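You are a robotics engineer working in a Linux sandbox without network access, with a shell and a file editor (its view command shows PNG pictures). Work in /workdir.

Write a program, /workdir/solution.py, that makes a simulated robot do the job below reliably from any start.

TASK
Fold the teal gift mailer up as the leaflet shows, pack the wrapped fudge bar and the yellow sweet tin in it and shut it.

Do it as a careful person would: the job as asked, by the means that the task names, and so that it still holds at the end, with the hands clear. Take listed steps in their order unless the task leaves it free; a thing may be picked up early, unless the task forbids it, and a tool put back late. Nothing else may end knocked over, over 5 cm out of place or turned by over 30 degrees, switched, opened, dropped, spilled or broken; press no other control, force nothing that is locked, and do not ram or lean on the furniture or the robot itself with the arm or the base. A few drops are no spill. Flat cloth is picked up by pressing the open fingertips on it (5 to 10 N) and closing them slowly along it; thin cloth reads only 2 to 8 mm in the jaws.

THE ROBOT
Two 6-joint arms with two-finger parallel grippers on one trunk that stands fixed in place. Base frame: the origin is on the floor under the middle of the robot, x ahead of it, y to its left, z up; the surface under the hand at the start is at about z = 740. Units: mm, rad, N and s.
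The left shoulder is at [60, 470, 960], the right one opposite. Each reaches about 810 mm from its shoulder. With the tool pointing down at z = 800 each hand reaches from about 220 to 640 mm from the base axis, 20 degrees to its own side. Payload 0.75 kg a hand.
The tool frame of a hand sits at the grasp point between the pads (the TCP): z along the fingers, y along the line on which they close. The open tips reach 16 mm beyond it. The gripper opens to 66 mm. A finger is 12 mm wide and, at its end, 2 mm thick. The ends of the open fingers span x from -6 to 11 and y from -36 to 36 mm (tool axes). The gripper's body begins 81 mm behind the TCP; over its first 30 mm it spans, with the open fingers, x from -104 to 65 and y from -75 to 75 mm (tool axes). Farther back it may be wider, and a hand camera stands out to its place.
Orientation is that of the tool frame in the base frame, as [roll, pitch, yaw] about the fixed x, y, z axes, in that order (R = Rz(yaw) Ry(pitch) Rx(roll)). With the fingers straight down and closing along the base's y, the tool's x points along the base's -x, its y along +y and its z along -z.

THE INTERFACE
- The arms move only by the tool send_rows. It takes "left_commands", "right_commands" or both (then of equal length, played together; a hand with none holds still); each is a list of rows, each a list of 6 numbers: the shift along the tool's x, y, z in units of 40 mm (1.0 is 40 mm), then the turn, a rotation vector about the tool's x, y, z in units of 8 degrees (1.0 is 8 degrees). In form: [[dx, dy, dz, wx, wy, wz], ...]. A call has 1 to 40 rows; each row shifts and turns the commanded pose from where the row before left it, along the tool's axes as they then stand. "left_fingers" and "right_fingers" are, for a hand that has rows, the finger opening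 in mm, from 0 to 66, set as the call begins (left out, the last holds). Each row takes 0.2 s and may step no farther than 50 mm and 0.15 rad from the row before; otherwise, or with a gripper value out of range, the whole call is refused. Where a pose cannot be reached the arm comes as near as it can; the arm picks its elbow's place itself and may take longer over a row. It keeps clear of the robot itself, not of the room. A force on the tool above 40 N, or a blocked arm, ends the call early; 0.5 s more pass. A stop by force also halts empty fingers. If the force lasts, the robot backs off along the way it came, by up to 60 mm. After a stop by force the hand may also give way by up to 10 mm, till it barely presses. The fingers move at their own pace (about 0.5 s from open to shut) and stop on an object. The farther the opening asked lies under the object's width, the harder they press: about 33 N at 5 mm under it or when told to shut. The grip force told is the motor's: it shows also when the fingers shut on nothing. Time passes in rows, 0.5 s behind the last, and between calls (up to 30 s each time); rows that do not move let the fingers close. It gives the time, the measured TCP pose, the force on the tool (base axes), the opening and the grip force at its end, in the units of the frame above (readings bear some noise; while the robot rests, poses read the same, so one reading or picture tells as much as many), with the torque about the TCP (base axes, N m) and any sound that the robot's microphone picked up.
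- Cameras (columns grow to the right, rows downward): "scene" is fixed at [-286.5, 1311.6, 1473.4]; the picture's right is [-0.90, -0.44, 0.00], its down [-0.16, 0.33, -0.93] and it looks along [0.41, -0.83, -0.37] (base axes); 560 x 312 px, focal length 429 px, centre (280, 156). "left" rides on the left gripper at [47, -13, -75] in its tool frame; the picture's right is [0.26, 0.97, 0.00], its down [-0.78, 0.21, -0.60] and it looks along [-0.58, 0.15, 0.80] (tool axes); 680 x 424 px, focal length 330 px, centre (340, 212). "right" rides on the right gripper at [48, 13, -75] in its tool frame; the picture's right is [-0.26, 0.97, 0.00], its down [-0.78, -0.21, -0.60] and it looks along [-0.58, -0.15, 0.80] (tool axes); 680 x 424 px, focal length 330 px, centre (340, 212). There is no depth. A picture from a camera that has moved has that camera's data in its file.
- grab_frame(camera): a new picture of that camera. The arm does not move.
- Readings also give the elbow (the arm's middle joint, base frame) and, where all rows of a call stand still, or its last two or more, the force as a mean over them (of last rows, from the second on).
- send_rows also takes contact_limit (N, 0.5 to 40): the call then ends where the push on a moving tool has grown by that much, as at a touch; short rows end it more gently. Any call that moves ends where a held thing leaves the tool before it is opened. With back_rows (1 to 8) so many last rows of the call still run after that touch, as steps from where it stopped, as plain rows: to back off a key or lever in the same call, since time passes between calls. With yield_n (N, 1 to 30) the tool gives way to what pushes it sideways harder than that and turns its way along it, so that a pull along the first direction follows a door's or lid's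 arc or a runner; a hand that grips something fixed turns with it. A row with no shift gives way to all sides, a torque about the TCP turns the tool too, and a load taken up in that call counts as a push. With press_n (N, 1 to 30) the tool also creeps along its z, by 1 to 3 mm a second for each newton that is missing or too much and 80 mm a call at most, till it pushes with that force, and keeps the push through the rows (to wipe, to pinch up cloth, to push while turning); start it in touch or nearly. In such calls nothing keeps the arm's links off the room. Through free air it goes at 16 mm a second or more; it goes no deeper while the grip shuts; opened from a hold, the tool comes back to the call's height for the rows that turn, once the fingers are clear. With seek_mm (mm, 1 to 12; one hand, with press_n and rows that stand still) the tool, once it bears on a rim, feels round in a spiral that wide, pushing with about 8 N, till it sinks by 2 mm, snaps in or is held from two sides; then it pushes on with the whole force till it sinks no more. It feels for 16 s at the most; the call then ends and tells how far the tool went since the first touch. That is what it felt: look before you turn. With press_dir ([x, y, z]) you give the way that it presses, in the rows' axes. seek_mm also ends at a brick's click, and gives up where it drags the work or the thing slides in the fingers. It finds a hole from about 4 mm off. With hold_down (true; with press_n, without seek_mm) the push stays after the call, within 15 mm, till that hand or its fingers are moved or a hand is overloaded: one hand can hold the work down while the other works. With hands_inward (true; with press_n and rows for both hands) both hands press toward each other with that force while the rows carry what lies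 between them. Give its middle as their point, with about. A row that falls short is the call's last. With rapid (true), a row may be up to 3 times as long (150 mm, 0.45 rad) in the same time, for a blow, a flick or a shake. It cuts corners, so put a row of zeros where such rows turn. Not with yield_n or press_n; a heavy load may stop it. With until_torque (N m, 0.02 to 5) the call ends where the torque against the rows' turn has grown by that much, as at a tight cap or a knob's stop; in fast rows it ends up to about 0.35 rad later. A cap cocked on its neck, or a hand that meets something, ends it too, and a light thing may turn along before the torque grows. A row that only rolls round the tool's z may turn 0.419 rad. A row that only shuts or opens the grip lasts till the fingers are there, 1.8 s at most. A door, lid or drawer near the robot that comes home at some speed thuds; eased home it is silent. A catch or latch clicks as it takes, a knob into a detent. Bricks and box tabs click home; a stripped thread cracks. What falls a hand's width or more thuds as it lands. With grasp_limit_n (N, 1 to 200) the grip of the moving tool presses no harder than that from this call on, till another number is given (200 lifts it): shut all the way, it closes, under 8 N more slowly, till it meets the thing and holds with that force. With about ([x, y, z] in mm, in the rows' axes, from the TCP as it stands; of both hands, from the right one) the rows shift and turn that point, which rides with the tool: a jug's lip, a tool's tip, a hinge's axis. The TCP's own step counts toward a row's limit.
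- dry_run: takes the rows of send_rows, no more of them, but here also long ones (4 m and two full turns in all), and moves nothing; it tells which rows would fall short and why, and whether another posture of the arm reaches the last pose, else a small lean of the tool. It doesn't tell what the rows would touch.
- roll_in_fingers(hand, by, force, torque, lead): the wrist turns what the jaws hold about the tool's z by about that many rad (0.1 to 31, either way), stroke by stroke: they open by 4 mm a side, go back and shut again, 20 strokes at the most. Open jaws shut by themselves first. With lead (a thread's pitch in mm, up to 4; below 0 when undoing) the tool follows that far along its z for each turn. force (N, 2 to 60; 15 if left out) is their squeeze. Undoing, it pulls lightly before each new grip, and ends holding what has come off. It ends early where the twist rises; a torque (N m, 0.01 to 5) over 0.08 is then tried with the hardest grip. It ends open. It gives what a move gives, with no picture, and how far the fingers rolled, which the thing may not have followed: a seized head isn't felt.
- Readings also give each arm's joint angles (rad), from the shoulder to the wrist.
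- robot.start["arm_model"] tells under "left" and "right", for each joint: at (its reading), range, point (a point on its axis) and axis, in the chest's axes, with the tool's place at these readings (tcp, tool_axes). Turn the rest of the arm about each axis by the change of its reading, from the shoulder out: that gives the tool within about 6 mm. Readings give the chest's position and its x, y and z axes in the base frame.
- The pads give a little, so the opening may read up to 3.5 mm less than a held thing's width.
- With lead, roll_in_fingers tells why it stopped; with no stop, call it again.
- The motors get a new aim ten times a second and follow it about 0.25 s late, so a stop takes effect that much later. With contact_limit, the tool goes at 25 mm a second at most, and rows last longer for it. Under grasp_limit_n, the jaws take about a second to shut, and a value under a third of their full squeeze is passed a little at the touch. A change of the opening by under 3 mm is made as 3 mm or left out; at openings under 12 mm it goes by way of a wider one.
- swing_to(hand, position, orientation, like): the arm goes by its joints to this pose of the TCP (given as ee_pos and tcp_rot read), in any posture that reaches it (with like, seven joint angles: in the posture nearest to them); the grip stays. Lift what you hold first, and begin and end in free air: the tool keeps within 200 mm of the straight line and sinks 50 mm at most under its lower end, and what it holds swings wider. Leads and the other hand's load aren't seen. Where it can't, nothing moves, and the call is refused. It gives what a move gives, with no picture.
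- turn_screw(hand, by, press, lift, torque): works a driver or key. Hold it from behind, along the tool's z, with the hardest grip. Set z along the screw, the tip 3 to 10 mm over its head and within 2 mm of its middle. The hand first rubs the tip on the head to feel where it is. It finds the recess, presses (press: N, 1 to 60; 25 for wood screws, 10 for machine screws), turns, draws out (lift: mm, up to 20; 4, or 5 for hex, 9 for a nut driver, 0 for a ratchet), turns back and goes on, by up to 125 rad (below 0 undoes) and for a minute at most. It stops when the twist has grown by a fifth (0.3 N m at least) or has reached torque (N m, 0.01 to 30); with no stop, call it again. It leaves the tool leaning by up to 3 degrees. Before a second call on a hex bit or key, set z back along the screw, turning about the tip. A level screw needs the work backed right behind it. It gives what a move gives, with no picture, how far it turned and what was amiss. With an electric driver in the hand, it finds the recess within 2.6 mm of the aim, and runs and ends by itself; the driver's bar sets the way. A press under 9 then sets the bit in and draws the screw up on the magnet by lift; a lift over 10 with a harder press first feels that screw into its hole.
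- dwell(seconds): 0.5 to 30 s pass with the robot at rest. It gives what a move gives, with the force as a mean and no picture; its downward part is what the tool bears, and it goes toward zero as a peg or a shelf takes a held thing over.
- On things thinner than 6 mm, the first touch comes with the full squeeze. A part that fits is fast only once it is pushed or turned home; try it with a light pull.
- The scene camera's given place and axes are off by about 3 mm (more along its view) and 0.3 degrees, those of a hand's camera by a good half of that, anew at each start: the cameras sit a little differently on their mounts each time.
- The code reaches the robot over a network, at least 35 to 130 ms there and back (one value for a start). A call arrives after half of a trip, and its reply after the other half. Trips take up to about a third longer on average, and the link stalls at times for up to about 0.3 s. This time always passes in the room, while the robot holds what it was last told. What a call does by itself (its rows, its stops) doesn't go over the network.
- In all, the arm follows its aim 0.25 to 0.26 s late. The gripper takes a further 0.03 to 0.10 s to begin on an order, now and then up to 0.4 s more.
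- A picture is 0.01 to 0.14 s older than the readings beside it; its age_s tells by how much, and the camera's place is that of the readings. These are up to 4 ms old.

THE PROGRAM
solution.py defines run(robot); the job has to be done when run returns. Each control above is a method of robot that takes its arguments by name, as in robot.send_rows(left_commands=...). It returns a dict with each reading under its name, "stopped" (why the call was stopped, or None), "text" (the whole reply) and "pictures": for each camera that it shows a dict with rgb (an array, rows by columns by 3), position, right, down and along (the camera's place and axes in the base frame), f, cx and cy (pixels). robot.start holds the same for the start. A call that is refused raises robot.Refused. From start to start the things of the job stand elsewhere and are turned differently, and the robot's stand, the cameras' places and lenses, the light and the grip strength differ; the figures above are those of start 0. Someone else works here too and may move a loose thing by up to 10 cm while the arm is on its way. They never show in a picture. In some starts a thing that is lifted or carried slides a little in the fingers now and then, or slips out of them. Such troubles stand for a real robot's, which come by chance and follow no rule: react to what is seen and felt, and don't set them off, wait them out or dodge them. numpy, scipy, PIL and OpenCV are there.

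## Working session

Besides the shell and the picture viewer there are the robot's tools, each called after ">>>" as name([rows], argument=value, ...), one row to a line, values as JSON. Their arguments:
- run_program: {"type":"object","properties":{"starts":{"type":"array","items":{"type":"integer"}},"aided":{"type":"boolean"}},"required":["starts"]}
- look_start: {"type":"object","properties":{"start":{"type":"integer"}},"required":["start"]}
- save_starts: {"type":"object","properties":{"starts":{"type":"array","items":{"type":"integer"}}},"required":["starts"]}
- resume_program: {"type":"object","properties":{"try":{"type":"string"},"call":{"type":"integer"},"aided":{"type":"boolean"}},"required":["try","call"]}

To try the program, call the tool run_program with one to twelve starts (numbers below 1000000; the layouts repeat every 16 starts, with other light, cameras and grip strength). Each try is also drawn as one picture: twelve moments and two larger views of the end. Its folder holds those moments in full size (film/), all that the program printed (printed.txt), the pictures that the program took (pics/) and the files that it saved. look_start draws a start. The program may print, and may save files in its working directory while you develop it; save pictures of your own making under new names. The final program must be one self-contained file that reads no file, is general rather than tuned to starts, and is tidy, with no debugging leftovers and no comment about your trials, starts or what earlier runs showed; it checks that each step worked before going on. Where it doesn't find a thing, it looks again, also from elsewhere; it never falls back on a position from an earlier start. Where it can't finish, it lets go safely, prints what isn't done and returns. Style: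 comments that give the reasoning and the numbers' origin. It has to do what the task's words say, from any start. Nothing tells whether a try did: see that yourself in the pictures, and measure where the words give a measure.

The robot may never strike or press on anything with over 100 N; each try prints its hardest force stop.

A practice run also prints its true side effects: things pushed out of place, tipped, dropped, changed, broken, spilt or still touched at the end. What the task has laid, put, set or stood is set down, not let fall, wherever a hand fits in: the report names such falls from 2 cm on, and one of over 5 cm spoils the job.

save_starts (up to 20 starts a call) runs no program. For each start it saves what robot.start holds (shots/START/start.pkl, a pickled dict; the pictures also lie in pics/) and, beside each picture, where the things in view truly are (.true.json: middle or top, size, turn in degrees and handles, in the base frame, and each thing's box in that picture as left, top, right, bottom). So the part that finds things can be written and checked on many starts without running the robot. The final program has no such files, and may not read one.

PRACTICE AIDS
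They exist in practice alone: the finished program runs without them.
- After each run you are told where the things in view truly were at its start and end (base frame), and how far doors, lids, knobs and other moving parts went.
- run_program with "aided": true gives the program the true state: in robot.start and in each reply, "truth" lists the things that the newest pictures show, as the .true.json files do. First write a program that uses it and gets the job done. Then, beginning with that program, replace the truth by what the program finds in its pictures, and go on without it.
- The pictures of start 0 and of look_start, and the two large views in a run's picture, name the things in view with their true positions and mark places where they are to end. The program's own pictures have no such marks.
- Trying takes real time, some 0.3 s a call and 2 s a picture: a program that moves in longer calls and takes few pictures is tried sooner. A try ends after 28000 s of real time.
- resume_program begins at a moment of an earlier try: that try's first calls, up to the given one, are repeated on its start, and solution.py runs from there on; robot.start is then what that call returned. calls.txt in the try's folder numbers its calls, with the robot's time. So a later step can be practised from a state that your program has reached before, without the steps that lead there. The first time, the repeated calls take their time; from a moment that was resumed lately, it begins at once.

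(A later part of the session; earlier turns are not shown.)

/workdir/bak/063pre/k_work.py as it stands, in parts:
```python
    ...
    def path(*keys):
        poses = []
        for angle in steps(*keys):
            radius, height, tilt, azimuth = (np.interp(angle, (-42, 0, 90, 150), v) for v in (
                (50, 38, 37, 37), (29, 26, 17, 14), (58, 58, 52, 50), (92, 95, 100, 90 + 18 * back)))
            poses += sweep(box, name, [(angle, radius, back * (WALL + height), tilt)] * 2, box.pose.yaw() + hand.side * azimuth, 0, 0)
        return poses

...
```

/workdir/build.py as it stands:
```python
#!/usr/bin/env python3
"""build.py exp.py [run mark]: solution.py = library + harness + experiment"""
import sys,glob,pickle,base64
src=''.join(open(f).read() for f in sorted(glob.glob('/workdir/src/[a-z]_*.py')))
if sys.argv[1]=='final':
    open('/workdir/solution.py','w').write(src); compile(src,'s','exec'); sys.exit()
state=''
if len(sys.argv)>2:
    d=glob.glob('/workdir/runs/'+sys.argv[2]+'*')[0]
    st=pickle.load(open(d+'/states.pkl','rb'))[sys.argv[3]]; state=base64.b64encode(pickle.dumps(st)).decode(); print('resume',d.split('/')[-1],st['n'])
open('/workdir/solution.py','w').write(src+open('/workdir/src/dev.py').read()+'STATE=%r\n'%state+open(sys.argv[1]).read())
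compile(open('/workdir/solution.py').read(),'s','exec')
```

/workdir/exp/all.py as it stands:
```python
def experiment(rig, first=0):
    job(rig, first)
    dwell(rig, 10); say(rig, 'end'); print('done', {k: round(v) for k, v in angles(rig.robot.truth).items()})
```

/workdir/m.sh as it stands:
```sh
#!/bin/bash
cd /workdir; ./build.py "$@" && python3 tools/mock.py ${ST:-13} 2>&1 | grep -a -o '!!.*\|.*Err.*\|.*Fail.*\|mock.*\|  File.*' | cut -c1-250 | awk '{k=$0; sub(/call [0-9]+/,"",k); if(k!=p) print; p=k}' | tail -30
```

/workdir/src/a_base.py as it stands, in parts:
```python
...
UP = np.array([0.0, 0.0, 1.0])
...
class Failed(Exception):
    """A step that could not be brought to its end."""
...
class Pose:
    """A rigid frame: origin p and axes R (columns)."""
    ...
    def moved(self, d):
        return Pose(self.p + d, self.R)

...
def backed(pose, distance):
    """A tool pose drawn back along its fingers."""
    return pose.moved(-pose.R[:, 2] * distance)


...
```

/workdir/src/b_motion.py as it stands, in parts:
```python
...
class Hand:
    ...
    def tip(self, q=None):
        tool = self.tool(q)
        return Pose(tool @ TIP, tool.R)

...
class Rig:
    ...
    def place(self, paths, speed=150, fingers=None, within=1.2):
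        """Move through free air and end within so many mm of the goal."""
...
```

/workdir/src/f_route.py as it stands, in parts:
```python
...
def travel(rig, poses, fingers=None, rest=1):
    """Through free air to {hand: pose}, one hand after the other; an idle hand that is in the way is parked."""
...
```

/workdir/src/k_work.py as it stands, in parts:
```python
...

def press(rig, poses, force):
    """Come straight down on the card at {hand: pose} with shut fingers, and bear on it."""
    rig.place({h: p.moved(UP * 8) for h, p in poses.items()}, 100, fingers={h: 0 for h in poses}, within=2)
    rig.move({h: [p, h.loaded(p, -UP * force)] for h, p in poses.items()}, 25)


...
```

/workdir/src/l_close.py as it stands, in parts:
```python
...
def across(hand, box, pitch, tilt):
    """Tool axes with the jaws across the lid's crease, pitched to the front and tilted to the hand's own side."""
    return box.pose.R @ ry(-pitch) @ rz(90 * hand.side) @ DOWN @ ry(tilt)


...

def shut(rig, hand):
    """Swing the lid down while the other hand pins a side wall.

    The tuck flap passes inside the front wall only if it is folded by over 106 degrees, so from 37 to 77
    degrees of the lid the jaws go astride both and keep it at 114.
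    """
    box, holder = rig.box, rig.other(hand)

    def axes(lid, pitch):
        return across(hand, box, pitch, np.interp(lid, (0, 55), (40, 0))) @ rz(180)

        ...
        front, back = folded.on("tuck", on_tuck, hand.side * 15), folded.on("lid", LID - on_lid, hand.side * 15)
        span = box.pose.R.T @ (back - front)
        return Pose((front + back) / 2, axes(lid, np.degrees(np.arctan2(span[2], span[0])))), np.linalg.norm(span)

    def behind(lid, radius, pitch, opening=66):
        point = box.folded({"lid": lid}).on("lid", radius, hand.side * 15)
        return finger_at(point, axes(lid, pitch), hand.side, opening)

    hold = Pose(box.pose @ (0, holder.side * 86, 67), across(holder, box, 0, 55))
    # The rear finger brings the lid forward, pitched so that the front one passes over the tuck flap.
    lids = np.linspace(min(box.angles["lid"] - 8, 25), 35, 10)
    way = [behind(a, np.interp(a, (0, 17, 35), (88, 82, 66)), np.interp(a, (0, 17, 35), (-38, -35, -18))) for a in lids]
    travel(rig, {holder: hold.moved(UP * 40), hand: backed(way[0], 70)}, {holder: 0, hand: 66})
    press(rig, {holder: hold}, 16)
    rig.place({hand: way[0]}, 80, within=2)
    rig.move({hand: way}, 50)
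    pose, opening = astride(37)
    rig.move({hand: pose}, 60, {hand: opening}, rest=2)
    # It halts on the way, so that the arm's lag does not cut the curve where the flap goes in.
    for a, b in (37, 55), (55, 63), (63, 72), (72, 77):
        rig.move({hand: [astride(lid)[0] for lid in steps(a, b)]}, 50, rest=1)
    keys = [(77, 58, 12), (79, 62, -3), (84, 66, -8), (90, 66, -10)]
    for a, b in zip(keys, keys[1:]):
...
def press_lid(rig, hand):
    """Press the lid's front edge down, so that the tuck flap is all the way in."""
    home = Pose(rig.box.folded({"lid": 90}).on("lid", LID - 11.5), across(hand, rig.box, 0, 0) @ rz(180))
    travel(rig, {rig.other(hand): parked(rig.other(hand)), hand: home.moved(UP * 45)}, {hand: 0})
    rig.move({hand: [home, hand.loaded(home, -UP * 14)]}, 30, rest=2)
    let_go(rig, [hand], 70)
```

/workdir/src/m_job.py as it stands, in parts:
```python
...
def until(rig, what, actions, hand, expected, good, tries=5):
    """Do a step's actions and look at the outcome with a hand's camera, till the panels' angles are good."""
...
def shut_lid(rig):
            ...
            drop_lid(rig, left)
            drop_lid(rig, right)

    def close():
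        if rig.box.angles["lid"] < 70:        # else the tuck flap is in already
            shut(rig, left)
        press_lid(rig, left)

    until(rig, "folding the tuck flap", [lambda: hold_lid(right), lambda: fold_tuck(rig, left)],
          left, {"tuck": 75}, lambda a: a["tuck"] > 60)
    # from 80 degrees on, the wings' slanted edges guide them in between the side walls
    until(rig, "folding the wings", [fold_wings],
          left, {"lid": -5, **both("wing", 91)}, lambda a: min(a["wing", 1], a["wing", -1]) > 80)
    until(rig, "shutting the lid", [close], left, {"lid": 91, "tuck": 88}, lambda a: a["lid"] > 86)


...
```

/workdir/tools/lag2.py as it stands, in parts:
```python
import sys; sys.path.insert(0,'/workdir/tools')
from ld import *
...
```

```bash
cd /workdir && cut -c1-190 runs/071_start102/log.txt | head -170
```

```text
mark 6 533
== folding the wings
534 _fw.travel:5 l[106 141 127] e[ 0 -4  3] | FW 89 BW 90 LID 2 TF 74 lT 90 lW -1 rO 90 rT 90 rI 90 rFE 90 rBE 90 | 372,88,-6 tilt 1
535 _fw.place:6 l[104 109 124] e[-3 -3  0] | lO 90 | 372,88,-6 tilt 2
536 _fw.place:6 l[106 109 123] e[-1 -3 -1] |  | 372,88,-6 tilt 2
537 _fw.place:6 l[106 112 123] e[ 0 -1  0] |  | 372,88,-6 tilt 2
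538 _fw:9 l[ 74 115 122] e[3 1 1] | lW 13 | 368,89,-4 tilt 2
539 _fw:9 l[ 63 112 122] e[6 7 2] | lI 90 lW 23 | 367,89,-3 tilt 2
540 _fw:9 l[ 51  98 120] e[5 6 1] | lW 57 | 366,89,-3 tilt 2
541 _fw:9 l[ 46  86 119] e[5 7 1] | lW 80 | 366,89,-3 tilt 2
542 _fw:9 l[ 42  69 119] e[3 5 0] | lW 110 | 366,88,-3 tilt 2
543 _fw:9 l[ 46  61 120] e[1 5 0] | lW 122 | 369,88,-5 tilt 2
544 _fw:10 l[ 50 145 121] e[0 0 1] | lW 61 | 371,89,-6 tilt 2
546 seen 1 0.000 x 370(+3) y 88(-2) yaw -5(+0) lW 59(-2)
548 seen 1 0.000 x 371(+4) y 88(-2) yaw -5(+0)
550 pinch_tuck.place:2 o19.6 l[ 14  53 177] e[1 1 2] | lFE 90 lW 70 | 373,88,-6 tilt 2
551 pinch_tuck.place:2 o19.6 l[ 15  53 176] e[2 1 2] |  | 373,88,-6 tilt 2
552 pinch_tuck.place:2 o19.6 l[ 15  52 176] e[2 0 1] |  | 373,88,-6 tilt 1
553 pinch_tuck.place:2 o19.2 l[ 13  52 175] e[0 0 0] | lW 71 | 373,87,-6 tilt 1
554 pinch_tuck.pinch:3 o1.8 l[ 14  52 175] e[0 0 0] | LID 3 lW 61 | 372,86,-6 tilt 1
555 drop_lid:4 o19.9 r[ 47 -50 123] e[0 1 3] | TF 72 | 370,88,-7
556 drop_lid:5 o19.9 r[  45 -142  144] e[ 1  1 -1] |  | 370,88,-7
558 seen 1 0.001 x 368(-0) y 91(+2) yaw -6(+0) LID 3(+0) lFE 83(-7)
560 fold_wing.place:4 r[ 102 -113  122] e[-1  0 -2] |  | 370,88,-7
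561 fold_wing.place:4 r[ 103 -113  122] e[-1  0 -2] |  | 370,88,-7
562 fold_wing.place:4 r[ 105 -112  125] e[2 0 0] |  | 370,88,-7
563 fold_wing:9 r[  75 -115  123] e[ 7 -3  1] | rW 17 | 370,88,-7
564 fold_wing:9 r[  61 -109  121] e[11 -5  2] | rW 36 | 369,88,-7
565 fold_wing:9 r[ 47 -97 120] e[10 -4  1] | rW 66 | 369,88,-7
566 fold_wing:9 r[ 40 -86 118] e[ 7 -4  0] | rW 83 | 369,88,-7
567 fold_wing:9 r[ 40 -70 118] e[ 5 -3 -1] | rW 106 | 369,88,-7
568 fold_wing:9 r[ 46 -53 119] e[ 1 -2 -2] | rW 130 | 369,88,-7
569 fold_wing:10 o5.6 r[ 44 -50 119] e[-3  1  0] | rW 172 | 368,88,-7
570 fold_wing:11 r[ 46 -51 119] e[-1  0 -1] | rW 132 | 368,88,-7
571 fold_wing:12 r[  47 -144  120] e[0 0 0] | rW 91 | 368,88,-7
573 seen 1 0.000 x 366(+0) y 89(-0) yaw -7(+0) rW 93(+2)
574 drop_lid:4 o19.2 l[ 14  51 175] e[-2 -2  1] | LID 2 | 368,88,-7 tilt 1
575 drop_lid:5 o19.9 l[ -5 143 178] e[ 1 -2 -2] | LID -6 TF 74 lW 58 | 368,88,-7
578 seen 1 0.001 x 368(+3) y 89(-1) yaw -7(-0) LID -1(+5) lW 68(+10)? rW 91(+0)
580 seen 2 0.000 x 370(+4) y 89(-1) yaw -8(-0) LID -7(-1) lW 59(+1) rW 91(-0)
== folding the wings
583 seen 1 0.000 x 369(+3) y 90(+1) yaw -10(-2)
585 pinch_tuck.place:2 o19.6 r[ 26 -52 178] e[ 1  0 -1] |  | 368,88,-7
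586 pinch_tuck.pinch:3 o2.1 r[ 28 -51 180] e[3 1 1] | TF 75 | 369,89,-8
588 seen 1 0.000 x 368(+2) y 88(-2) yaw -7(+0) LID -7(-1)
590 fold_wing.place:4 l[114 109 112] e[-2 -4 -1] |  | 368,89,-8
591 fold_wing.place:4 l[115 109 109] e[-1 -4 -4] |  | 368,89,-8
592 fold_wing.place:4 l[116 112 112] e[ 0 -1 -2] |  | 368,89,-8
593 fold_wing:9 l[ 82 114 119] e[0 1 0] |  | 368,89,-8
594 fold_wing:9 l[ 70 106 119] e[0 0 0] |  | 368,89,-8
595 fold_wing:9 l[ 61  99 120] e[1 1 1] | lW 62 | 368,89,-8
596 fold_wing:9 l[ 56  87 120] e[1 2 1] | lW 80 | 368,89,-8
597 fold_wing:9 l[ 55  71 120] e[1 3 0] | lW 102 | 368,89,-8
598 fold_wing:9 l[ 61  55 119] e[0 4 0] | lW 127 | 368,89,-8
599 fold_wing:10 o5.2 l[ 60  52 119] e[ 0  1 -1] | LID -7 lW 172 | 368,91,-8
600 fold_wing:11 l[ 60  52 120] e[0 1 0] | lW 129 | 368,91,-8
601 fold_wing:12 l[ 60 144 121] e[0 0 1] | lW 91 | 368,91,-8
603 seen 1 0.000 x 367(+2) y 90(-2) yaw -8(+0) lW 91(-0)
604 drop_lid:4 o19.9 r[ 27 -50 180] e[1 2 1] | TF 74 | 368,91,-8
605 drop_lid:5 o19.9 r[   4 -144  185] e[-1  1 -1] |  | 368,91,-8
608 seen 1 0.000 x 368(+2) y 91(-1) yaw -8(+0) LID -6(+0) lW 92(+1) rW 91(-0)
mark folding the wings 608
== shutting the lid
611 press.place:2 r[  0 -85  75] e[0 1 0] |  | 368,91,-8
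612 shut.press:28 r[ -1 -89  59] e[ 5 11 22] |  | 368,91,-8
613 shut.place:29 l[ 50  15 169] e[0 0 2] |  | 368,91,-8
614 shut:30 l[-12  16 130] e[3 1 3] | LID 24 TF 89 | 361,93,-5
615 shut:32 o41.3 l[ -5  14 119] e[ 1 -1  3] | TF 128 | 356,93,-4
616 shut:35 o41.6 l[-16  14  99] e[ 3 -1  5] | LID 40 TF 132 | 356,93,-4
617 shut:35 o41.6 l[-20  14  91] e[ 3 -1  6] | LID 48 TF 133 | 356,93,-4
618 shut:35 o42.0 l[-21  13  81] e[ 3 -2  5] | LID 58 TF 135 | 356,94,-4
   STOP 619 stopped in row 3 (left hand): the held thing left the tool; the commanded pose is now the measured one
620 shut:35 o42.3 l[-19  12  78] e[ 5 -3  8] | LID 62 TF 139 | 356,93,-4
621 shut:38 o48.6 l[-18  12  89] e[13 -3 13] | LID 53 TF 132 | 357,94,-4
622 shut:38 o51.1 l[-19  13  91] e[17 -2 18] | TF 128 | 357,94,-4
623 shut:38 o51.1 l[-18  12  93] e[18 -3 25] | LID 52 | 357,94,-4
624 shut:39 o52.1 l[-17  13  91] e[23 -7 35] | LID 56 TF 127 | 357,93,-4 tilt 1
625 shut.let_go:40 o48.3 l[-17  14 120] e[ 1  2 -1] | LID 37 TF 102 | 359,94,-5
626 shut.let_go:41 r[ -3 -96 110] e[2 2 0] |  | 359,94,-5
628 press_lid.travel:3 o4.2 l[-30   3 111] e[8 3 3] | BW 89 LID 68 TF 172 | 262,97,-8 tilt 65
   STOP 629 stopped in row 13 (left hand): the force on the tool passed its limit at 40 N (the readings are from after the stop); the commanded pose is now the me
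TROUBLE the move was stopped by a force
629 press_lid:4 o5.9 l[-17   4  86] e[0 0 0] | FW 91 BW 86 LID 82 | 275,94,-8 tilt 86
630 back_off:2 o5.9 l[-17   4  87] e[0 0 0] |  | 275,94,-8 tilt 86
631 back_off:6 o20.3 l[-17   4  87] e[0 1 1] | BW 89 LID 71 TF 152 | 269,95,-7 tilt 85
632 back_off:10 o20.3 l[-23   8 173] e[-2  2 -3] | LID 37 TF 102 | 331,91,-4
633 back_off:2 r[   6 -478  291] e[ 3 -1  1] |  | 331,91,-4
634 back_off:6 o14.0 r[   6 -478  291] e[3 0 2] |  | 331,91,-4
637 seen 1 0.000 x 331(+2) y 90(-3) yaw -4(+0) LID 36(-1) TF 101(-1)
== shutting the lid
640 press.place:2 r[  0 -82  73] e[ 0  4 -2] |  | 331,91,-4
641 press.place:2 r[ -1 -84  72] e[-1  2 -3] |  | 331,91,-4
642 press.place:2 r[ -1 -85  74] e[-1  1 -1] |  | 331,91,-4
643 shut.press:28 r[  -6 -101   39] e[ 1 -1  0] |  | 331,91,-4
644 shut.place:29 l[ -6  16 145] e[ 0  1 -1] |  | 331,91,-4
645 shut:30 l[-15  16 127] e[0 1 0] | LID 38 | 331,91,-4
646 shut:32 o41.6 l[ -7  15 115] e[-2  0  0] | LID 45 TF 108 | 335,91,-5
647 shut:35 o41.3 l[-18  16  95] e[1 1 0] | LID 57 TF 109 | 335,91,-5
648 shut:35 o41.3 l[-22  17  84] e[1 2 0] | LID 65 | 335,91,-5
649 shut:35 o41.3 l[-25  16  76] e[-1  1  1] | BW 91 LID 73 TF 105 | 335,91,-5
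650 shut:35 o41.3 l[-25  16  71] e[-1  1  0] | LID 78 | 335,91,-5
651 shut:38 o48.3 l[-29  17  78] e[2 2 1] | TF 101 | 337,91,-5
652 shut:38 o48.3 l[-33  16  75] e[3 1 1] | LID 82 | 334,91,-5
653 shut:38 o48.3 l[-33  16  70] e[3 1 2] | FW 89 LID 88 TF 98 | 334,91,-5
654 shut:39 o47.9 l[-34  17  65] e[ 5 -3  8] | LID 91 TF 94 lW 89 | 334,91,-5
655 shut.let_go:40 o48.3 l[-34  19  94] e[ 0  1 -1] | LID 67 TF 104 | 334,91,-5
656 shut.let_go:41 r[  -7 -105  104] e[-1 -1 -2] |  | 334,91,-5
658 press_lid.travel:3 l[-38   2 108] e[ 1  2 -1] | LID 53 TF 102 rT 89 rI 91 | 347,85,-5
659 press_lid:4 l[-45   7  49] e[-1 -1  0] | LID 56 TF 103 | 351,85,-5
660 press_lid.let_go:5 l[-45   9 117] e[ 0  2 -2] | LID 53 TF 102 | 351,85,-5
662 seen 1 0.000 x 350(+1) y 85(-2) yaw -4(+0) LID 51(-2) TF 93(-9)?
664 seen 2 0.000 x 351(+2) y 85(-2) yaw -4(+0) LID 52(-1) TF 102(+0)
== shutting the lid
667 press.place:2 r[  0 -87  75] e[ 0 -1  0] |  | 351,85,-5
668 shut.press:28 r[ -8 -99  39] e[-1  0  1] |  | 351,85,-5
669 shut.place:29 l[-10  15 146] e[-1  0  1] |  | 351,85,-5
670 shut:30 l[-18  14 125] e[-1 -1 -1] |  | 351,85,-5
671 shut:32 o40.9 l[ -9  14 114] e[-2 -1 -1] | LID 56 | 358,84,-5
672 shut:35 o40.9 l[-19  15  94] e[2 0 0] | LID 60 | 358,84,-5
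673 shut:35 o41.3 l[-23  15  83] e[2 0 0] | FW 91 LID 66 TF 105 | 358,84,-5
674 shut:35 o41.3 l[-26  15  73] e[ 0  0 -1] | LID 76 TF 101 | 358,84,-5
675 shut:35 o40.9 l[-27  15  69] e[-2  0  0] | LID 80 | 358,84,-5
676 shut:38 o48.3 l[-31  16  76] e[2 1 1] |  | 359,84,-6
677 shut:38 o48.3 l[-32  16  76] e[5 1 3] | LID 82 | 359,84,-5
678 shut:38 o47.6 l[-31  15  76] e[ 6  0 10] |  | 359,84,-5
679 shut:39 o47.2 l[-31  15  76] e[10 -5 21] |  | 359,84,-5
680 shut.let_go:40 o47.9 l[-31  16 104] e[ 0  1 -2] | LID 62 TF 106 | 358,84,-5
681 shut.let_go:41 r[ -11 -102  104] e[-1 -1 -2] |  | 358,84,-5
683 press_lid.travel:3 l[-39   1 104] e[ 1  1 -3] | LID 53 TF 102 | 363,82,-5
684 press_lid:4 l[-45   8  46] e[ 0  0 -1] | LID 56 TF 103 | 372,82,-4
685 press_lid.let_go:5 l[-45   9 114] e[ 0  2 -2] | LID 53 TF 102 | 372,82,-4
687 seen 1 0.000 x 394(+3) y 99(-3) yaw -14(+1) LID 50(-2) TF 102(-0)
== shutting the lid
690 press.place:2 r[  2 -86  76] e[2 0 1] | LID 52 | 394,101,-16
691 press.place:2 r[  0 -85  76] e[1 1 1] |  | 394,101,-16
692 shut.press:28 r[  -5 -102   35] e[0 0 0] |  | 394,101,-16
693 shut.place:29 l[-11  14 145] e[-1 -1  1] |  | 394,101,-16
694 shut:30 l[-19  15 127] e[-1  0  1] |  | 394,101,-16
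695 shut:32 o40.9 l[-11  14 115] e[-2 -1  0] | LID 55 | 398,99,-16
696 shut:35 o40.9 l[-21  16  94] e[1 1 1] | LID 59 | 399,99,-16
697 shut:35 o41.6 l[-22  14  92] e[ 3 -1 10] |  | 399,98,-16
698 shut:35 o41.6 l[-26  13  74] e[-1 -2  0] | LID 76 | 402,96,-15
699 shut:35 o41.6 l[-26  14  69] e[ 0 -1  1] | LID 80 | 402,96,-15
700 shut:38 o47.9 l[-32  15  76] e[1 0 2] |  | 402,96,-15
701 shut:38 o47.9 l[-34  15  76] e[3 0 5] | LID 81 | 401,97,-15
702 shut:38 o46.9 l[-33  15  77] e[ 5  0 11] | TF 101 | 401,97,-15
703 shut:39 o46.5 l[-33  15  76] e[10 -4 22] |  | 401,96,-15
704 shut.let_go:40 o47.6 l[-33  15 107] e[0 0 0] | LID 61 TF 106 | 401,97,-15
705 shut.let_go:41 r[  -9 -105   99] e[-1  0 -2] |  | 401,97,-15
707 press_lid.travel:3 l[-30   9 113] e[10  9  8] | FW 88 TF 96 | 400,92,-15
708 press_lid:4 l[-56  -2  41] e[-8 -8 -5] | FW 89 LID 60 TF 98 | 407,88,-15
709 press_lid.let_go:5 l[-64  -7 106] e[-8 -5 -5] | LID 53 | 407,88,-15
711 seen 1 0.001 x 407(+1) y 90(-2) yaw -17(-0) LID 53(+1) TF 99(-0)
== shutting the lid
714 press.place:2 r[  1 -85  76] e[1 1 1] |  | 408,91,-16
715 press.place:2 r[ -1 -85  74] e[-1  1 -1] |  | 408,91,-16
716 shut.press:28 r[  -4 -101   36] e[0 1 0] |  | 408,91,-16
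717 shut.place:29 l[ -3  13 145] e[ 1 -2 -2] |  | 408,91,-16
718 shut.place:29 l[ -4  15 145] e[-1  0 -2] |  | 408,91,-16
719 shut:30 l[-12  14 129] e[ 0 -1  1] |  | 408,91,-16
720 shut:32 o40.9 l[ -4  13 119] e[-1 -2  2] | LID 55 | 416,88,-18
721 shut:35 o40.9 l[-16  14  98] e[ 1 -1  1] | LID 57 TF 100 | 416,88,-18
722 shut:35 o41.6 l[-19  14  93] e[ 3 -1  7] | LID 60 | 416,88,-18
723 shut:35 o42.0 l[-15  13  93] e[ 7 -2 15] | BW 88 LID 62 | 416,88,-18
   STOP 724 stopped in row 3 (left hand): the held thing left the tool; the commanded pose is now the measured one
725 shut:35 o40.9 l[-20  14  75] e[ 2 -1  2] | FW 91 BW 91 LID 76 TF 102 | 418,86,-18
726 shut:38 o47.9 l[-28  14  81] e[ 2 -1  3] |  | 418,86,-17
727 shut:38 o47.9 l[-32  14  79] e[ 3 -1  4] | LID 80 | 418,86,-17
728 shut:38 o47.6 l[-31  14  77] e[ 3 -1  8] | LID 82 | 418,86,-17
729 shut:39 o47.2 l[-31  14  77] e[ 9 -4 20] |  | 418,86,-17
```

View /workdir/runs/071_start102/film.png

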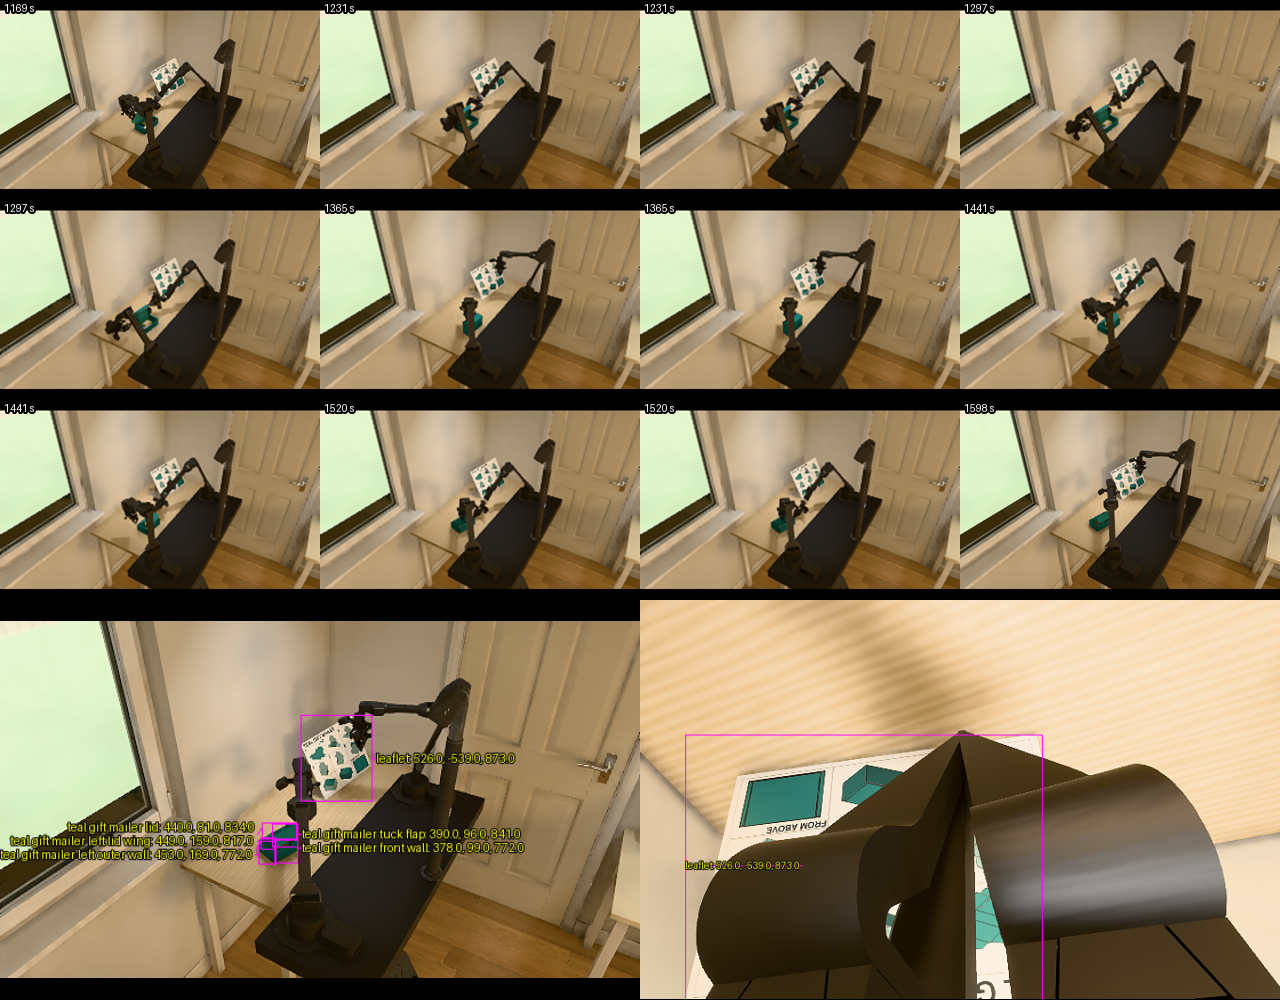

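```bash
cd /workdir && for f in runs/06[0-5]_*/log.txt; do if grep -aq "shut.press" $f; then echo $f; grep -a -B1 -A3 "shut.press" $f | grep -a "shut.press\|shut:32" | cut -c1-120; fi; done
```

```text
runs/063_start12/log.txt
438 shut.press:28 r[ -1 -86  66] e[ 7 13 30] |  | 378,93,-5
441 shut:32 o41.2 l[ -7  14 118] e[ 0 -1  3] | LID 34 TF 116 | 378,93,-5
runs/063_start17/log.txt
491 shut.press:28 r[ -3 -99  44] e[5 1 6] |  | 371,86,-4
runs/063_start18/log.txt
448 shut.press:28 r[ -1 -90  61] e[ 7 10 25] |  | 392,93,-6
451 shut:32 o41.5 l[ -6  12 120] e[-1 -3  4] | LID 31 TF 115 | 391,93,-4
runs/063_start21/log.txt
440 shut.press:28 r[ -2 -90  61] e[ 8  8 24] |  | 380,91,0
runs/063_start23/log.txt
458 shut.press:28 r[ -2 -90  60] e[ 6  9 22] |  | 371,98,-4
runs/063_start30/log.txt
447 shut.press:28 r[ -2 -88  63] e[ 6 12 26] |  | 383,90,-4
450 shut:32 o41.3 l[-10  14 119] e[-1 -1  5] | LID 33 TF 115 | 380,93,-2
runs/063_start31/log.txt
438 shut.press:28 r[  -8 -102   36] e[ 2 -3 -2] |  | 385,81,-2
runs/063_start35/log.txt
444 shut.press:28 r[  2 -85  69] e[ 9 15 33] |  | 383,98,-6
447 shut:32 o41.2 l[ -8  14 119] e[ 0 -1  4] | LID 31 TF 115 | 382,98,-5
runs/063_start42/log.txt
489 shut.press:28 r[ -1 -87  67] e[ 6 13 29] |  | 378,89,-6
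492 shut:32 o41.5 l[ -8  13 121] e[ 0 -2  6] | LID 30 TF 115 | 375,91,-5
runs/063_start45/log.txt
456 shut.press:28 r[ -1 -86  68] e[ 7 13 31] |  | 378,88,-5
459 shut:32 o41.5 l[-10  13 119] e[-3 -2  4] | LID 33 TF 116 rW 88 | 374,89,-3
runs/065_start101/log.txt
429 shut.press:28 r[ -6 -99  38] e[3 0 1] | rT 94 rI 86 | 378,84,-2
runs/065_start102/log.txt
558 shut.press:28 r[ -9 -98  39] e[0 1 1] |  | 377,87,-3
runs/065_start105/log.txt
491 shut.press:28 r[  1 -87  68] e[10 12 31] |  | 386,85,-3
runs/065_start106/log.txt
476 shut.press:28 r[  0 -85  68] e[ 7 15 31] |  | 383,87,-7 tilt 1
479 shut:32 o41.8 l[-14  13 118] e[-3 -2  5] | BW 90 LID 34 TF 116 | 377,90,-5
```

```bash
cd /workdir && grep -n -A22 "def finger_corners" src/*.py | cut -c1-160; for r in 063_start12 063_start18 063_start31 065_start106 065_start102; do echo $r; grep -a -A22 "== shutting" runs/$r/log.txt | cut -c1-110; done
```

```text
src/c_blank.py:48:def finger_corners(sign, opening):
src/c_blank.py-49-    """Corners of a finger's hull in the tool frame, measured with the other hand's camera."""
src/c_blank.py-50-    out = []
src/c_blank.py-51-    for z, x0, x1, y0, y1 in ((16, -2, 8.5, 0, 1.5), (-40, -19, 22, 3.5, 22), (-68, -28, 32, 5, 27)):
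src/c_blank.py-52-        out += [(x, sign * (opening / 2 + y), z) for x in (x0, x1) for y in (y0, y1)]
src/c_blank.py-53-    return np.array(out)
src/c_blank.py-54-
src/c_blank.py-55-
src/c_blank.py-56-def finger_mask(pic, margin=9):
src/c_blank.py-57-    """Where a hand camera's own fingers hide the view."""
src/c_blank.py-58-    mask = np.zeros(pic.get("size") or pic["rgb"].shape[:2], "u1")
src/c_blank.py-59-    if "hand" in pic:
src/c_blank.py-60-        for sign in (1, -1):
src/c_blank.py-61-            uv, _ = project(finger_corners(sign, pic["opening"]), pic["hand"].mount, pic)
src/c_blank.py-62-            cv2.fillConvexPoly(mask, cv2.convexHull(np.clip(uv, -5000, 5000).astype("i4")), 1)
src/c_blank.py-63-        mask = cv2.dilate(mask, cv2.getStructuringElement(cv2.MORPH_ELLIPSE, (2 * margin + 1,) * 2))
src/c_blank.py-64-    return mask > 0
src/c_blank.py-65-
src/c_blank.py-66-
src/c_blank.py-67-def card_and_wood(pic):
src/c_blank.py-68-    """Masks of the mailer (without the leaflet's small drawings) and of what clearly is not card."""
src/c_blank.py-69-    soft = cv2.GaussianBlur(pic["rgb"], (0, 0), 1.2)
src/c_blank.py-70-    teal, bright, seen = tealness(soft), soft.max(-1), ~finger_mask(pic)
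063_start12
== shutting the lid
437 press.place:2 r[  0 -85  75] e[0 1 0] | LID -10 | 378,93,-5
438 shut.press:28 r[ -1 -86  66] e[ 7 13 30] |  | 378,93,-5
439 shut.place:29 l[ 56  15 165] e[ 1  0 -1] | LID -8 TF 77 | 378,93,-5
440 shut:30 l[-13  17 130] e[3 2 3] | BW 91 LID 30 | 378,93,-5
441 shut:32 o41.2 l[ -7  14 118] e[ 0 -1  3] | LID 34 TF 116 | 378,93,-5
442 shut:35 o42.0 l[-20  14  98] e[ 0 -1  4] | LID 50 | 378,93,-5
443 shut:35 o41.8 l[-24  14  88] e[ 0 -1  4] | LID 58 | 378,93,-5
444 shut:35 o41.8 l[-27  13  77] e[-2 -2  2] | LID 70 TF 113 | 378,93,-5
445 shut:35 o41.8 l[-28  13  73] e[-4 -2  3] | LID 76 TF 109 | 378,93,-5
446 shut:38 o48.4 l[-30  16  79] e[2 1 3] | LID 75 TF 101 | 378,93,-5
447 shut:38 o48.4 l[-33  16  75] e[4 1 2] | LID 81 TF 98 | 378,93,-5
448 shut:38 o48.2 l[-33  16  70] e[4 1 3] | LID 87 TF 92 | 378,93,-5
449 shut:39 o47.8 l[-34  18  66] e[ 6 -2 10] | LID 91 TF 88 | 378,93,-5
450 shut.let_go:40 o48.2 l[-33  20  95] e[ 1  2 -1] |  | 378,93,-5
451 shut.let_go:41 r[ -1 -85 135] e[ 0  1 -1] |  | 378,93,-5
454 press_lid:4 l[-40   2  60] e[ 6 -5 12] |  | 378,94,-5
455 press_lid.let_go:5 l[-41   3 129] e[-1  1  0] |  | 378,94,-5
457 seen 1 0.000 x 383(+1) y 92(-1) yaw -5(+0) LID 88(-3) TF 89(+0)?
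459 seen 2 0.000 x 382(+1) y 92(-1) yaw -5(+0) LID 88(-3) TF 89(+1)
mark shutting the lid 459
461 end |  | 378,94,-5
063_start18
== shutting the lid
444 press.place:2 r[  2 -86  76] e[2 0 1] |  | 392,93,-6
445 press.place:2 r[  0 -84  77] e[0 2 2] |  | 392,93,-6
446 press.place:2 r[ -3 -85  76] e[-3  1  1] |  | 392,93,-6
447 press.place:2 r[ -2 -86  73] e[-2  0 -2] |  | 392,93,-6
448 shut.press:28 r[ -1 -90  61] e[ 7 10 25] |  | 392,93,-6
449 shut.place:29 l[ 53  16 166] e[ 1  1 -1] |  | 392,93,-6
450 shut:30 l[-10  16 131] e[4 1 3] | BW 91 LID 27 TF 82 | 392,93,-6
451 shut:32 o41.5 l[ -6  12 120] e[-1 -3  4] | LID 31 TF 115 | 391,93,-4
452 shut:35 o41.9 l[-18  12  99] e[ 1 -3  4] | LID 48 | 393,92,-4
453 shut:35 o41.9 l[-22  11  90] e[ 1 -4  5] | LID 56 | 394,92,-4
454 shut:35 o41.9 l[-25  11  80] e[-1 -4  4] | LID 67 TF 110 | 396,91,-4
   STOP 455 stopped in row 3 (left hand): the held thing left the tool; the commanded pose is now the measured
456 shut:35 o42.2 l[-23  12  75] e[ 0 -3  4] | LID 73 TF 103 | 400,92,-6
457 shut:38 o48.0 l[-28  13  80] e[ 3 -2  3] | TF 102 | 399,93,-5
458 shut:38 o48.4 l[-31  14  78] e[ 5 -1  4] | LID 78 TF 99 | 398,93,-5
459 shut:38 o48.0 l[-32  14  72] e[ 4 -1  4] | LID 84 TF 95 | 398,93,-5
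460 shut:39 o48.0 l[-33  17  64] e[ 6 -3  8] | LID 91 TF 88 | 398,94,-5
461 shut.let_go:40 o48.0 l[-32  18  94] e[1 1 0] |  | 398,94,-5
462 shut.let_go:41 r[ -6 -98 109] e[0 0 0] |  | 398,94,-5
465 press_lid:4 l[-40   5  58] e[ 5 -2 10] |  | 398,94,-5
466 press_lid.let_go:5 l[-40   6 124] e[-1  2 -4] |  | 398,94,-5
468 seen 1 0.000 x 390(-0) y 94(-2) yaw -4(+0) LID 88(-3) TF 89(+1)? rI 93(+4)
063_start31
== shutting the lid
435 press.place:2 r[  1 -84  78] e[1 2 3] | LID -12 | 385,81,-2
436 press.place:2 r[  2 -84  77] e[2 2 2] |  | 385,81,-2
437 press.place:2 r[  1 -86  75] e[1 0 0] |  | 385,81,-2
438 shut.press:28 r[  -8 -102   36] e[ 2 -3 -2] |  | 385,81,-2
439 shut.place:29 l[ 60  14 162] e[ 3 -1 -3] | LID -9 TF 81 | 386,80,-3
440 shut.place:29 l[ 58  14 162] e[ 1 -1 -3] | LID -8 | 386,80,-3
441 shut.place:29 l[ 56  15 164] e[-1  0 -1] | TF 77 | 386,80,-3
442 shut:30 l[-18  18 128] e[-1  3  2] | LID 21 TF 97 | 370,80,3
443 shut:32 o41.6 l[-13  13 124] e[-5 -2  9] | LID 30 TF 116 | 377,76,3
444 shut:35 o41.6 l[-24  15  98] e[-3  0  4] | LID 52 rW 88 | 383,78,1
   STOP 445 stopped in row 7 (left hand): the held thing left the tool; the commanded pose is now the measured
446 shut:35 o41.4 l[-25  14  88] e[ 0 -1  5] | LID 60 | 386,77,1
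447 shut:35 o41.6 l[-30  15  76] e[-5  0  2] | LID 73 TF 103 | 388,78,0
448 shut:35 o41.0 l[-30  15  71] e[-5  0  2] | LID 79 TF 99 | 389,77,-1
449 shut:38 o48.1 l[-32  18  76] e[0 3 1] |  | 388,78,-1
450 shut:38 o48.1 l[-36  19  74] e[1 4 2] | LID 84 TF 96 | 386,79,0
451 shut:38 o48.1 l[-37  19  68] e[1 4 2] | LID 90 TF 90 | 386,79,0
452 shut:39 o47.5 l[-37  19  66] e[ 4 -1 11] | LID 91 TF 88 | 386,79,0
453 shut.let_go:40 o48.1 l[-39  24  93] e[-3  5 -2] |  | 386,80,0
454 shut.let_go:41 r[-11 -96 108] e[-2  1 -2] |  | 386,80,0
457 press_lid:4 l[-43   4  60] e[ 2 -4 14] | BW 91 | 386,80,0
458 press_lid.let_go:5 l[-45   6 130] e[-2  2 -1] |  | 385,81,0
065_start106
== shutting the lid
475 press.place:2 r[  0 -85  76] e[0 1 1] |  | 383,87,-7
476 shut.press:28 r[  0 -85  68] e[ 7 15 31] |  | 383,87,-7 tilt 1
477 shut.place:29 l[ 49  14 168] e[ 1 -1  0] |  | 383,87,-7 tilt 1
478 shut:30 l[-16  16 130] e[4 1 5] | BW 91 LID 29 TF 77 | 383,87,-7
479 shut:32 o41.8 l[-14  13 118] e[-3 -2  5] | BW 90 LID 34 TF 116 | 377,90,-5
480 shut:35 o41.8 l[-22  12  95] e[ 1 -3  4] | LID 52 | 384,89,-5
481 shut:35 o41.4 l[-26  11  86] e[ 1 -4  5] | LID 59 | 385,88,-5
482 shut:35 o41.4 l[-29  11  76] e[-2 -4  3] | LID 71 TF 105 | 388,87,-6
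483 shut:35 o41.0 l[-28  11  70] e[-1 -4  3] | LID 77 TF 100 | 391,87,-7
484 shut:38 o48.3 l[-32  14  76] e[ 3 -1  3] |  | 390,88,-7
485 shut:38 o48.3 l[-35  14  74] e[ 4 -1  3] | LID 82 TF 97 | 388,89,-7
486 shut:38 o48.3 l[-36  15  68] e[3 0 4] | LID 87 TF 92 | 388,89,-7
487 shut:39 o47.9 l[-36  15  64] e[ 7 -4 10] | LID 91 TF 88 | 388,89,-7
488 shut.let_go:40 o48.3 l[-34  16  93] e[ 2  1 -1] |  | 388,89,-7
489 shut.let_go:41 r[  -5 -101  106] e[2 0 0] |  | 388,89,-7
492 press_lid:4 l[-42   0  58] e[ 6 -7 13] | BW 91 | 388,89,-7
493 press_lid.let_go:5 l[-41   1 127] e[ 1  1 -1] |  | 388,89,-7
495 seen 1 0.000 x 383(-1) y 92(-1) yaw -6(-0) LID 89(-2) TF 89(+1)? lFE 82(-7)
497 seen 2 0.000 x 384(+0) y 93(-1) yaw -5(+0) LID 89(-2) TF 93(+4)? lFE 82(-7)
mark shutting the lid 497
499 end |  | 388,89,-7
065_start102
== shutting the lid
557 press.place:2 r[  0 -85  76] e[0 1 1] |  | 377,87,-3
558 shut.press:28 r[ -9 -98  39] e[0 1 1] |  | 377,87,-3
559 shut.place:29 l[ 40  15 172] e[2 0 2] |  | 377,87,-3
560 shut.place:29 l[ 40  15 171] e[2 0 1] |  | 377,87,-3
561 shut.place:29 l[ 39  15 169] e[ 0  0 -1] | TF 75 | 377,87,-3
562 shut:30 l[-17  17 128] e[0 2 2] | LID 21 TF 97 | 362,87,3
   STOP 563 stopped in row 5 (left hand): the held thing left the tool; the commanded pose is now the measured
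564 shut:32 o39.9 l[-10  13 119] e[-2 -2  4] | LID 35 TF 115 | 375,83,2
565 shut:35 o39.5 l[-23  13  97] e[-1 -2  3] | LID 54 | 376,83,2
566 shut:35 o40.6 l[-25  14  88] e[ 0 -1  5] | LID 60 | 377,83,1
567 shut:35 o40.2 l[-28  13  76] e[-2 -2  2] | LID 72 TF 104 | 381,83,0
568 shut:35 o39.9 l[-28  13  71] e[-3 -2  2] | LID 78 TF 100 | 383,82,-1
569 shut:38 o47.9 l[-30  16  77] e[3 1 2] |  | 383,82,-1
570 shut:38 o47.9 l[-31  16  78] e[7 1 5] | LID 79 TF 99 | 382,83,0
571 shut:38 o47.2 l[-30  16  78] e[ 8  1 11] |  | 382,83,0
572 shut:39 o47.2 l[-30  16  77] e[11 -4 22] | LID 81 TF 98 lW 105 | 382,83,0
573 shut.let_go:40 o47.9 l[-30  19 105] e[ 0  3 -2] | lW 103 | 382,83,0
574 shut.let_go:41 r[-12 -97 110] e[-2  1  0] |  | 382,83,0
577 press_lid:4 l[-39   4  60] e[ 7 -4 13] | LID 92 TF 88 | 382,83,0
578 press_lid.let_go:5 l[-39   7 128] e[ 0  3 -2] |  | 382,83,0
580 seen 1 0.000 x 383(+2) y 81(-3) yaw -0(+0) LID 88(-3) TF 88(-0)? lFE 82(-8)
582 seen 2 0.000 x 382(+2) y 82(-2) yaw -0(+0) LID 88(-3) TF 87(-1) lFE 82(-8)
```

```bash
cd /workdir && python3 - <<'E'
import sys; sys.path.insert(0,'/workdir/tools'); from ed import *
sub('k_work','''def press(rig, poses, force):
    """Come straight down on the card at {hand: pose} with shut fingers, and bear on it."""
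    rig.place({h: p.moved(UP * 8) for h, p in poses.items()}, 100, fingers={h: 0 for h in poses}, within=2)''',
'''def press(rig, poses, force, opening=0):
    """Come straight down on the card at {hand: pose} with the fingertips, and bear on it."""
    rig.place({h: p.moved(UP * 8) for h, p in poses.items()}, 100, dict.fromkeys(poses, opening), within=2)''')
sub('l_close','''def shut(rig, hand):
    """Swing the lid down while the other hand pins a side wall.
''','''def pin_side(rig, hand):
    """Bear on a side wall's top with the fingertips apart, so that the mailer can neither slide nor turn."""
    # The tips' lower corners come on the middle of the top; their upper ones stay outside the wing's way.
    pin = Pose(rig.box.pose @ (0, hand.side * 83, 68), across(hand, rig.box, 0, 60))
    travel(rig, {hand: pin.moved(UP * 40)}, {hand: 56})
    press(rig, {hand: pin}, 21, 56)
    if hand.tip().p[2] < pin.p[2] - 7:
        raise Failed("the fingers slid off the side wall")


def shut(rig, hand):
    """Swing the lid down while the other hand pins a side wall.
''')
sub('l_close','''    hold = Pose(box.pose @ (0, holder.side * 86, 67), across(holder, box, 0, 55))
''','')
sub('l_close','''    travel(rig, {holder: hold.moved(UP * 40), hand: backed(way[0], 70)}, {holder: 0, hand: 66})
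    press(rig, {holder: hold}, 16)
''','''    travel(rig, {hand: backed(way[0], 70)}, {hand: 66})
    pin_side(rig, holder)
''')
cut('m_job','    def close():','    until(rig, "folding the tuck flap"','')
sub('m_job','''    until(rig, "shutting the lid", [close], left, {"lid": 91, "tuck": 88}, lambda a: a["lid"] > 86)
''','''    until(rig, "shutting the lid", [lambda: shut(rig, left)], left, {"lid": 88, "tuck": 90}, lambda a: a["lid"] > 70)
    until(rig, "pressing the lid home", [lambda: press_lid(rig, left)], left, {"lid": 91, "tuck": 88}, lambda a: a["lid"] > 86)
''')
E
BOX=1 ./m.sh exp/all.py 071_start102 'folding the wings'
```

```text
resume 071_start102 608
!! call 614 {('left', 'tuck'): 8}
!! call 615 {('left', 'tuck'): 5}
!! call 616 {('left', 'tuck'): 3}
!! call 618 {('left', 'tuck'): 5}
!! call 619 {('left', 'tuck'): 1}
!! call 620 {('left', 'tuck'): 0}
!! call 622 {('left', 'lid'): 8, ('left', 'tuck'): 0}
!! call 623 {('left', 'lid'): 8, ('left', 'tuck'): 1}
!! call 624 {('left', 'lid'): 9, ('left', 'tuck'): 0}
mock time 54 s, 634 calls
```

>>> resume_program(try="071_start102", call=608, aided=true)

```text
start 102: the program ran to its end; ended at 1391 s after 32 calls; force stops 0; side effects: none; picture: runs/072_start102/film.png
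truly, at the start (base frame, mm): teal gift mailer middle [368.0, -170.0, 741.0], turned -88.0 degrees; wrapped fudge bar middle [337.0, 178.0, 749.0], turned -28.0 degrees; teal gift mailer inside top [372.0, -170.0, 743.0], turned -88.0 degrees; yellow sweet tin middle [469.0, 84.0, 749.0], turned 2.0 degrees; teal gift mailer right back ear middle [454.0, -277.0, 741.0], turned to 0.0 degrees (shut 90.0, open 0.0); teal gift mailer right outer wall middle [372.0, -289.0, 741.0], turned to -0.0 degrees (shut 90.0, open 0.0); teal gift mailer right wall top middle [373.0, -323.0, 741.0], turned to 0.0 degrees (shut 90.0, open 0.0); teal gift mailer right inner wall middle [373.0, -356.0, 741.0], turned to 0.0 degrees (shut 90.0, open 0.0); teal gift mailer right lid wing middle [538.0, -265.0, 741.0], turned to 0.0 degrees (shut 90.0, open 0.0); teal gift mailer back wall middle [453.0, -168.0, 741.0], turned to -0.0 degrees (shut 90.0, open 0.0); teal gift mailer right front ear middle [289.0, -281.0, 741.0], turned to -0.0 degrees (shut 90.0, open 0.0); teal gift mailer lid middle [535.0, -166.0, 741.0], turned to -0.0 degrees (shut 90.0, open 0.0); teal gift mailer front wall middle [285.0, -173.0, 741.0], turned to 0.0 degrees (shut 90.0, open 0.0); leaflet middle [525.0, -539.0, 873.0], turned -96.0 degrees; teal gift mailer tuck flap middle [613.0, -164.0, 741.0], turned to -0.0 degrees (shut 90.0, open 0.0); teal gift mailer left back ear middle [448.0, -60.0, 741.0], turned to 0.0 degrees (shut 90.0, open 0.0)
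truly, at the end (base frame, mm): teal gift mailer middle [365.0, 93.0, 741.0], turned -96.0 degrees; teal gift mailer left wall top middle [374.0, 178.0, 803.0], turned to 89.6 degrees (shut 90.0, open 0.0); teal gift mailer left lid wing middle [375.0, 169.0, 778.0], turned to 90.9 degrees (shut 90.0, open 0.0); teal gift mailer lid middle [365.0, 93.0, 800.0], turned to 91.3 degrees (shut 90.0, open 0.0); teal gift mailer left outer wall middle [375.0, 181.0, 772.0], turned to 89.5 degrees (shut 90.0, open 0.0); teal gift mailer front wall middle [311.0, 99.0, 772.0], turned to 89.2 degrees (shut 90.0, open 0.0); teal gift mailer tuck flap middle [314.0, 98.0, 771.0], turned to 88.2 degrees (shut 90.0, open 0.0); teal gift mailer back wall middle [418.0, 87.0, 772.0], turned to 91.2 degrees (shut 90.0, open 0.0); teal gift mailer right wall top middle [356.0, 8.0, 803.0], turned to 89.6 degrees (shut 90.0, open 0.0); leaflet middle [526.0, -539.0, 873.0], turned -96.0 degrees; teal gift mailer right inner wall middle [356.0, 12.0, 773.0], turned to 89.8 degrees (shut 90.0, open 0.0); teal gift mailer right outer wall middle [355.0, 5.0, 772.0], turned to 89.5 degrees (shut 90.0, open 0.0)
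truly, parts that move: teal gift mailer right back ear turns from 90 (shut) to 0 (open) degrees: 0 at the start, 0 to 89.5 on the way, 89.5 at the end; teal gift mailer right outer wall turns from 90 (shut) to 0 (open) degrees: -0 at the start, -0 to 90.2 on the way, 89.5 at the end; teal gift mailer right wall top turns from 90 (shut) to 0 (open) degrees: 0 at the start, 0 to 89.8 on the way, 89.6 at the end; teal gift mailer right inner wall turns from 90 (shut) to 0 (open) degrees: 0 at the start, 0 to 89.8 on the way, 89.8 at the end; teal gift mailer right lid wing turns from 90 (shut) to 0 (open) degrees: 0 at the start, -0.6 to 172 on the way, 90.9 at the end; teal gift mailer back wall turns from 90 (shut) to 0 (open) degrees: -0 at the start, -0 to 91.3 on the way, 91.2 at the end; teal gift mailer right front ear turns from 90 (shut) to 0 (open) degrees: -0 at the start, -0 to 89.5 on the way, 89.5 at the end; teal gift mailer lid turns from 90 (shut) to 0 (open) degrees: -0 at the start, -7.1 to 91.4 on the way, 91.3 at the end
done {'lT': 90, 'lFE': 90, 'lW': 91, 'LID': 91, 'lO': 90, 'lI': 90, 'FW': 89, 'TF': 88, 'BW': 91, 'rT': 90, 'rW': 91, 'rI': 90}
tries 2 trouble 0
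```

```bash
cd /workdir && cut -c1-190 runs/072_start102/log.txt | head -70
```

```text
mark 6 608
== shutting the lid
609 shut.travel:26 l[ 85  64 212] e[2 4 3] | FW 90 BW 90 LID -7 TF 74 lO 90 lT 90 lI 90 lFE 90 lW 91 rT 90 rI 90 rW 91 | 368,91,-8
610 pin_side.travel:4 o56.0 r[  0 -83 108] e[0 0 0] | rO 90 | 368,91,-8
611 press.place:2 o56.0 r[  1 -83  76] e[1 0 0] |  | 368,91,-8
612 pin_side.press:5 o56.0 r[ -1 -83  68] e[ 9 20 40] |  | 368,91,-8
613 shut.place:28 l[ 51  16 169] e[0 1 2] |  | 368,91,-8
614 shut.place:28 l[ 51  16 169] e[1 1 1] |  | 368,91,-8
615 shut:29 l[-10  16 131] e[4 1 4] | BW 91 LID 30 TF 78 | 368,91,-8
616 shut:31 o41.3 l[ -6  14 119] e[ 0 -1  4] | LID 32 TF 118 | 365,93,-6
617 shut:34 o41.6 l[-17  13  98] e[ 2 -2  3] | LID 48 TF 122 | 365,93,-6
618 shut:34 o41.6 l[-20  13  89] e[ 3 -2  5] | LID 55 | 365,93,-6
619 shut:34 o41.6 l[-25  12  79] e[-1 -3  4] | LID 67 TF 119 | 365,93,-6
620 shut:34 o41.6 l[-26  12  74] e[-2 -3  3] | BW 90 LID 75 TF 118 | 365,93,-6
621 shut:37 o48.3 l[-28  12  80] e[ 3 -3  4] | LID 73 TF 102 | 365,93,-6
622 shut:37 o47.9 l[-32  14  77] e[ 4 -1  3] | BW 91 LID 79 TF 99 | 365,93,-6
623 shut:37 o47.6 l[-33  14  71] e[ 3 -1  3] | LID 86 TF 93 | 365,93,-6
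624 shut:38 o47.2 l[-33  15  65] e[ 7 -5  9] | LID 91 TF 88 | 365,93,-6
625 shut.let_go:39 o47.6 l[-32  16  95] e[1 1 0] |  | 365,93,-6
626 shut.let_go:40 o56.0 r[ -1 -82 137] e[0 1 0] |  | 365,93,-6
629 seen 1 0.000 x 365(+2) y 91(-4) yaw -6(+0) LID 87(-5) TF 92(+4)? lFE 82(-8)
631 seen 2 0.000 x 364(+2) y 92(-3) yaw -6(+0) LID 88(-3) TF 90(+2) lFE 82(-8)
mark shutting the lid 631
== pressing the lid home
633 press_lid:4 l[-40   1  60] e[ 6 -6 12] |  | 365,93,-6
634 press_lid.let_go:5 l[-41   1 130] e[-1 -1  0] |  | 365,93,-6
636 seen 1 0.000 x 365(+2) y 91(-3) yaw -6(+0) LID 87(-4) TF 90(+1)? lFE 81(-8)
638 seen 2 0.000 x 366(+3) y 92(-2) yaw -6(+1) LID 88(-4) TF 87(-1) lFE 81(-8)
mark pressing the lid home 638
640 end |  | 365,93,-6
```

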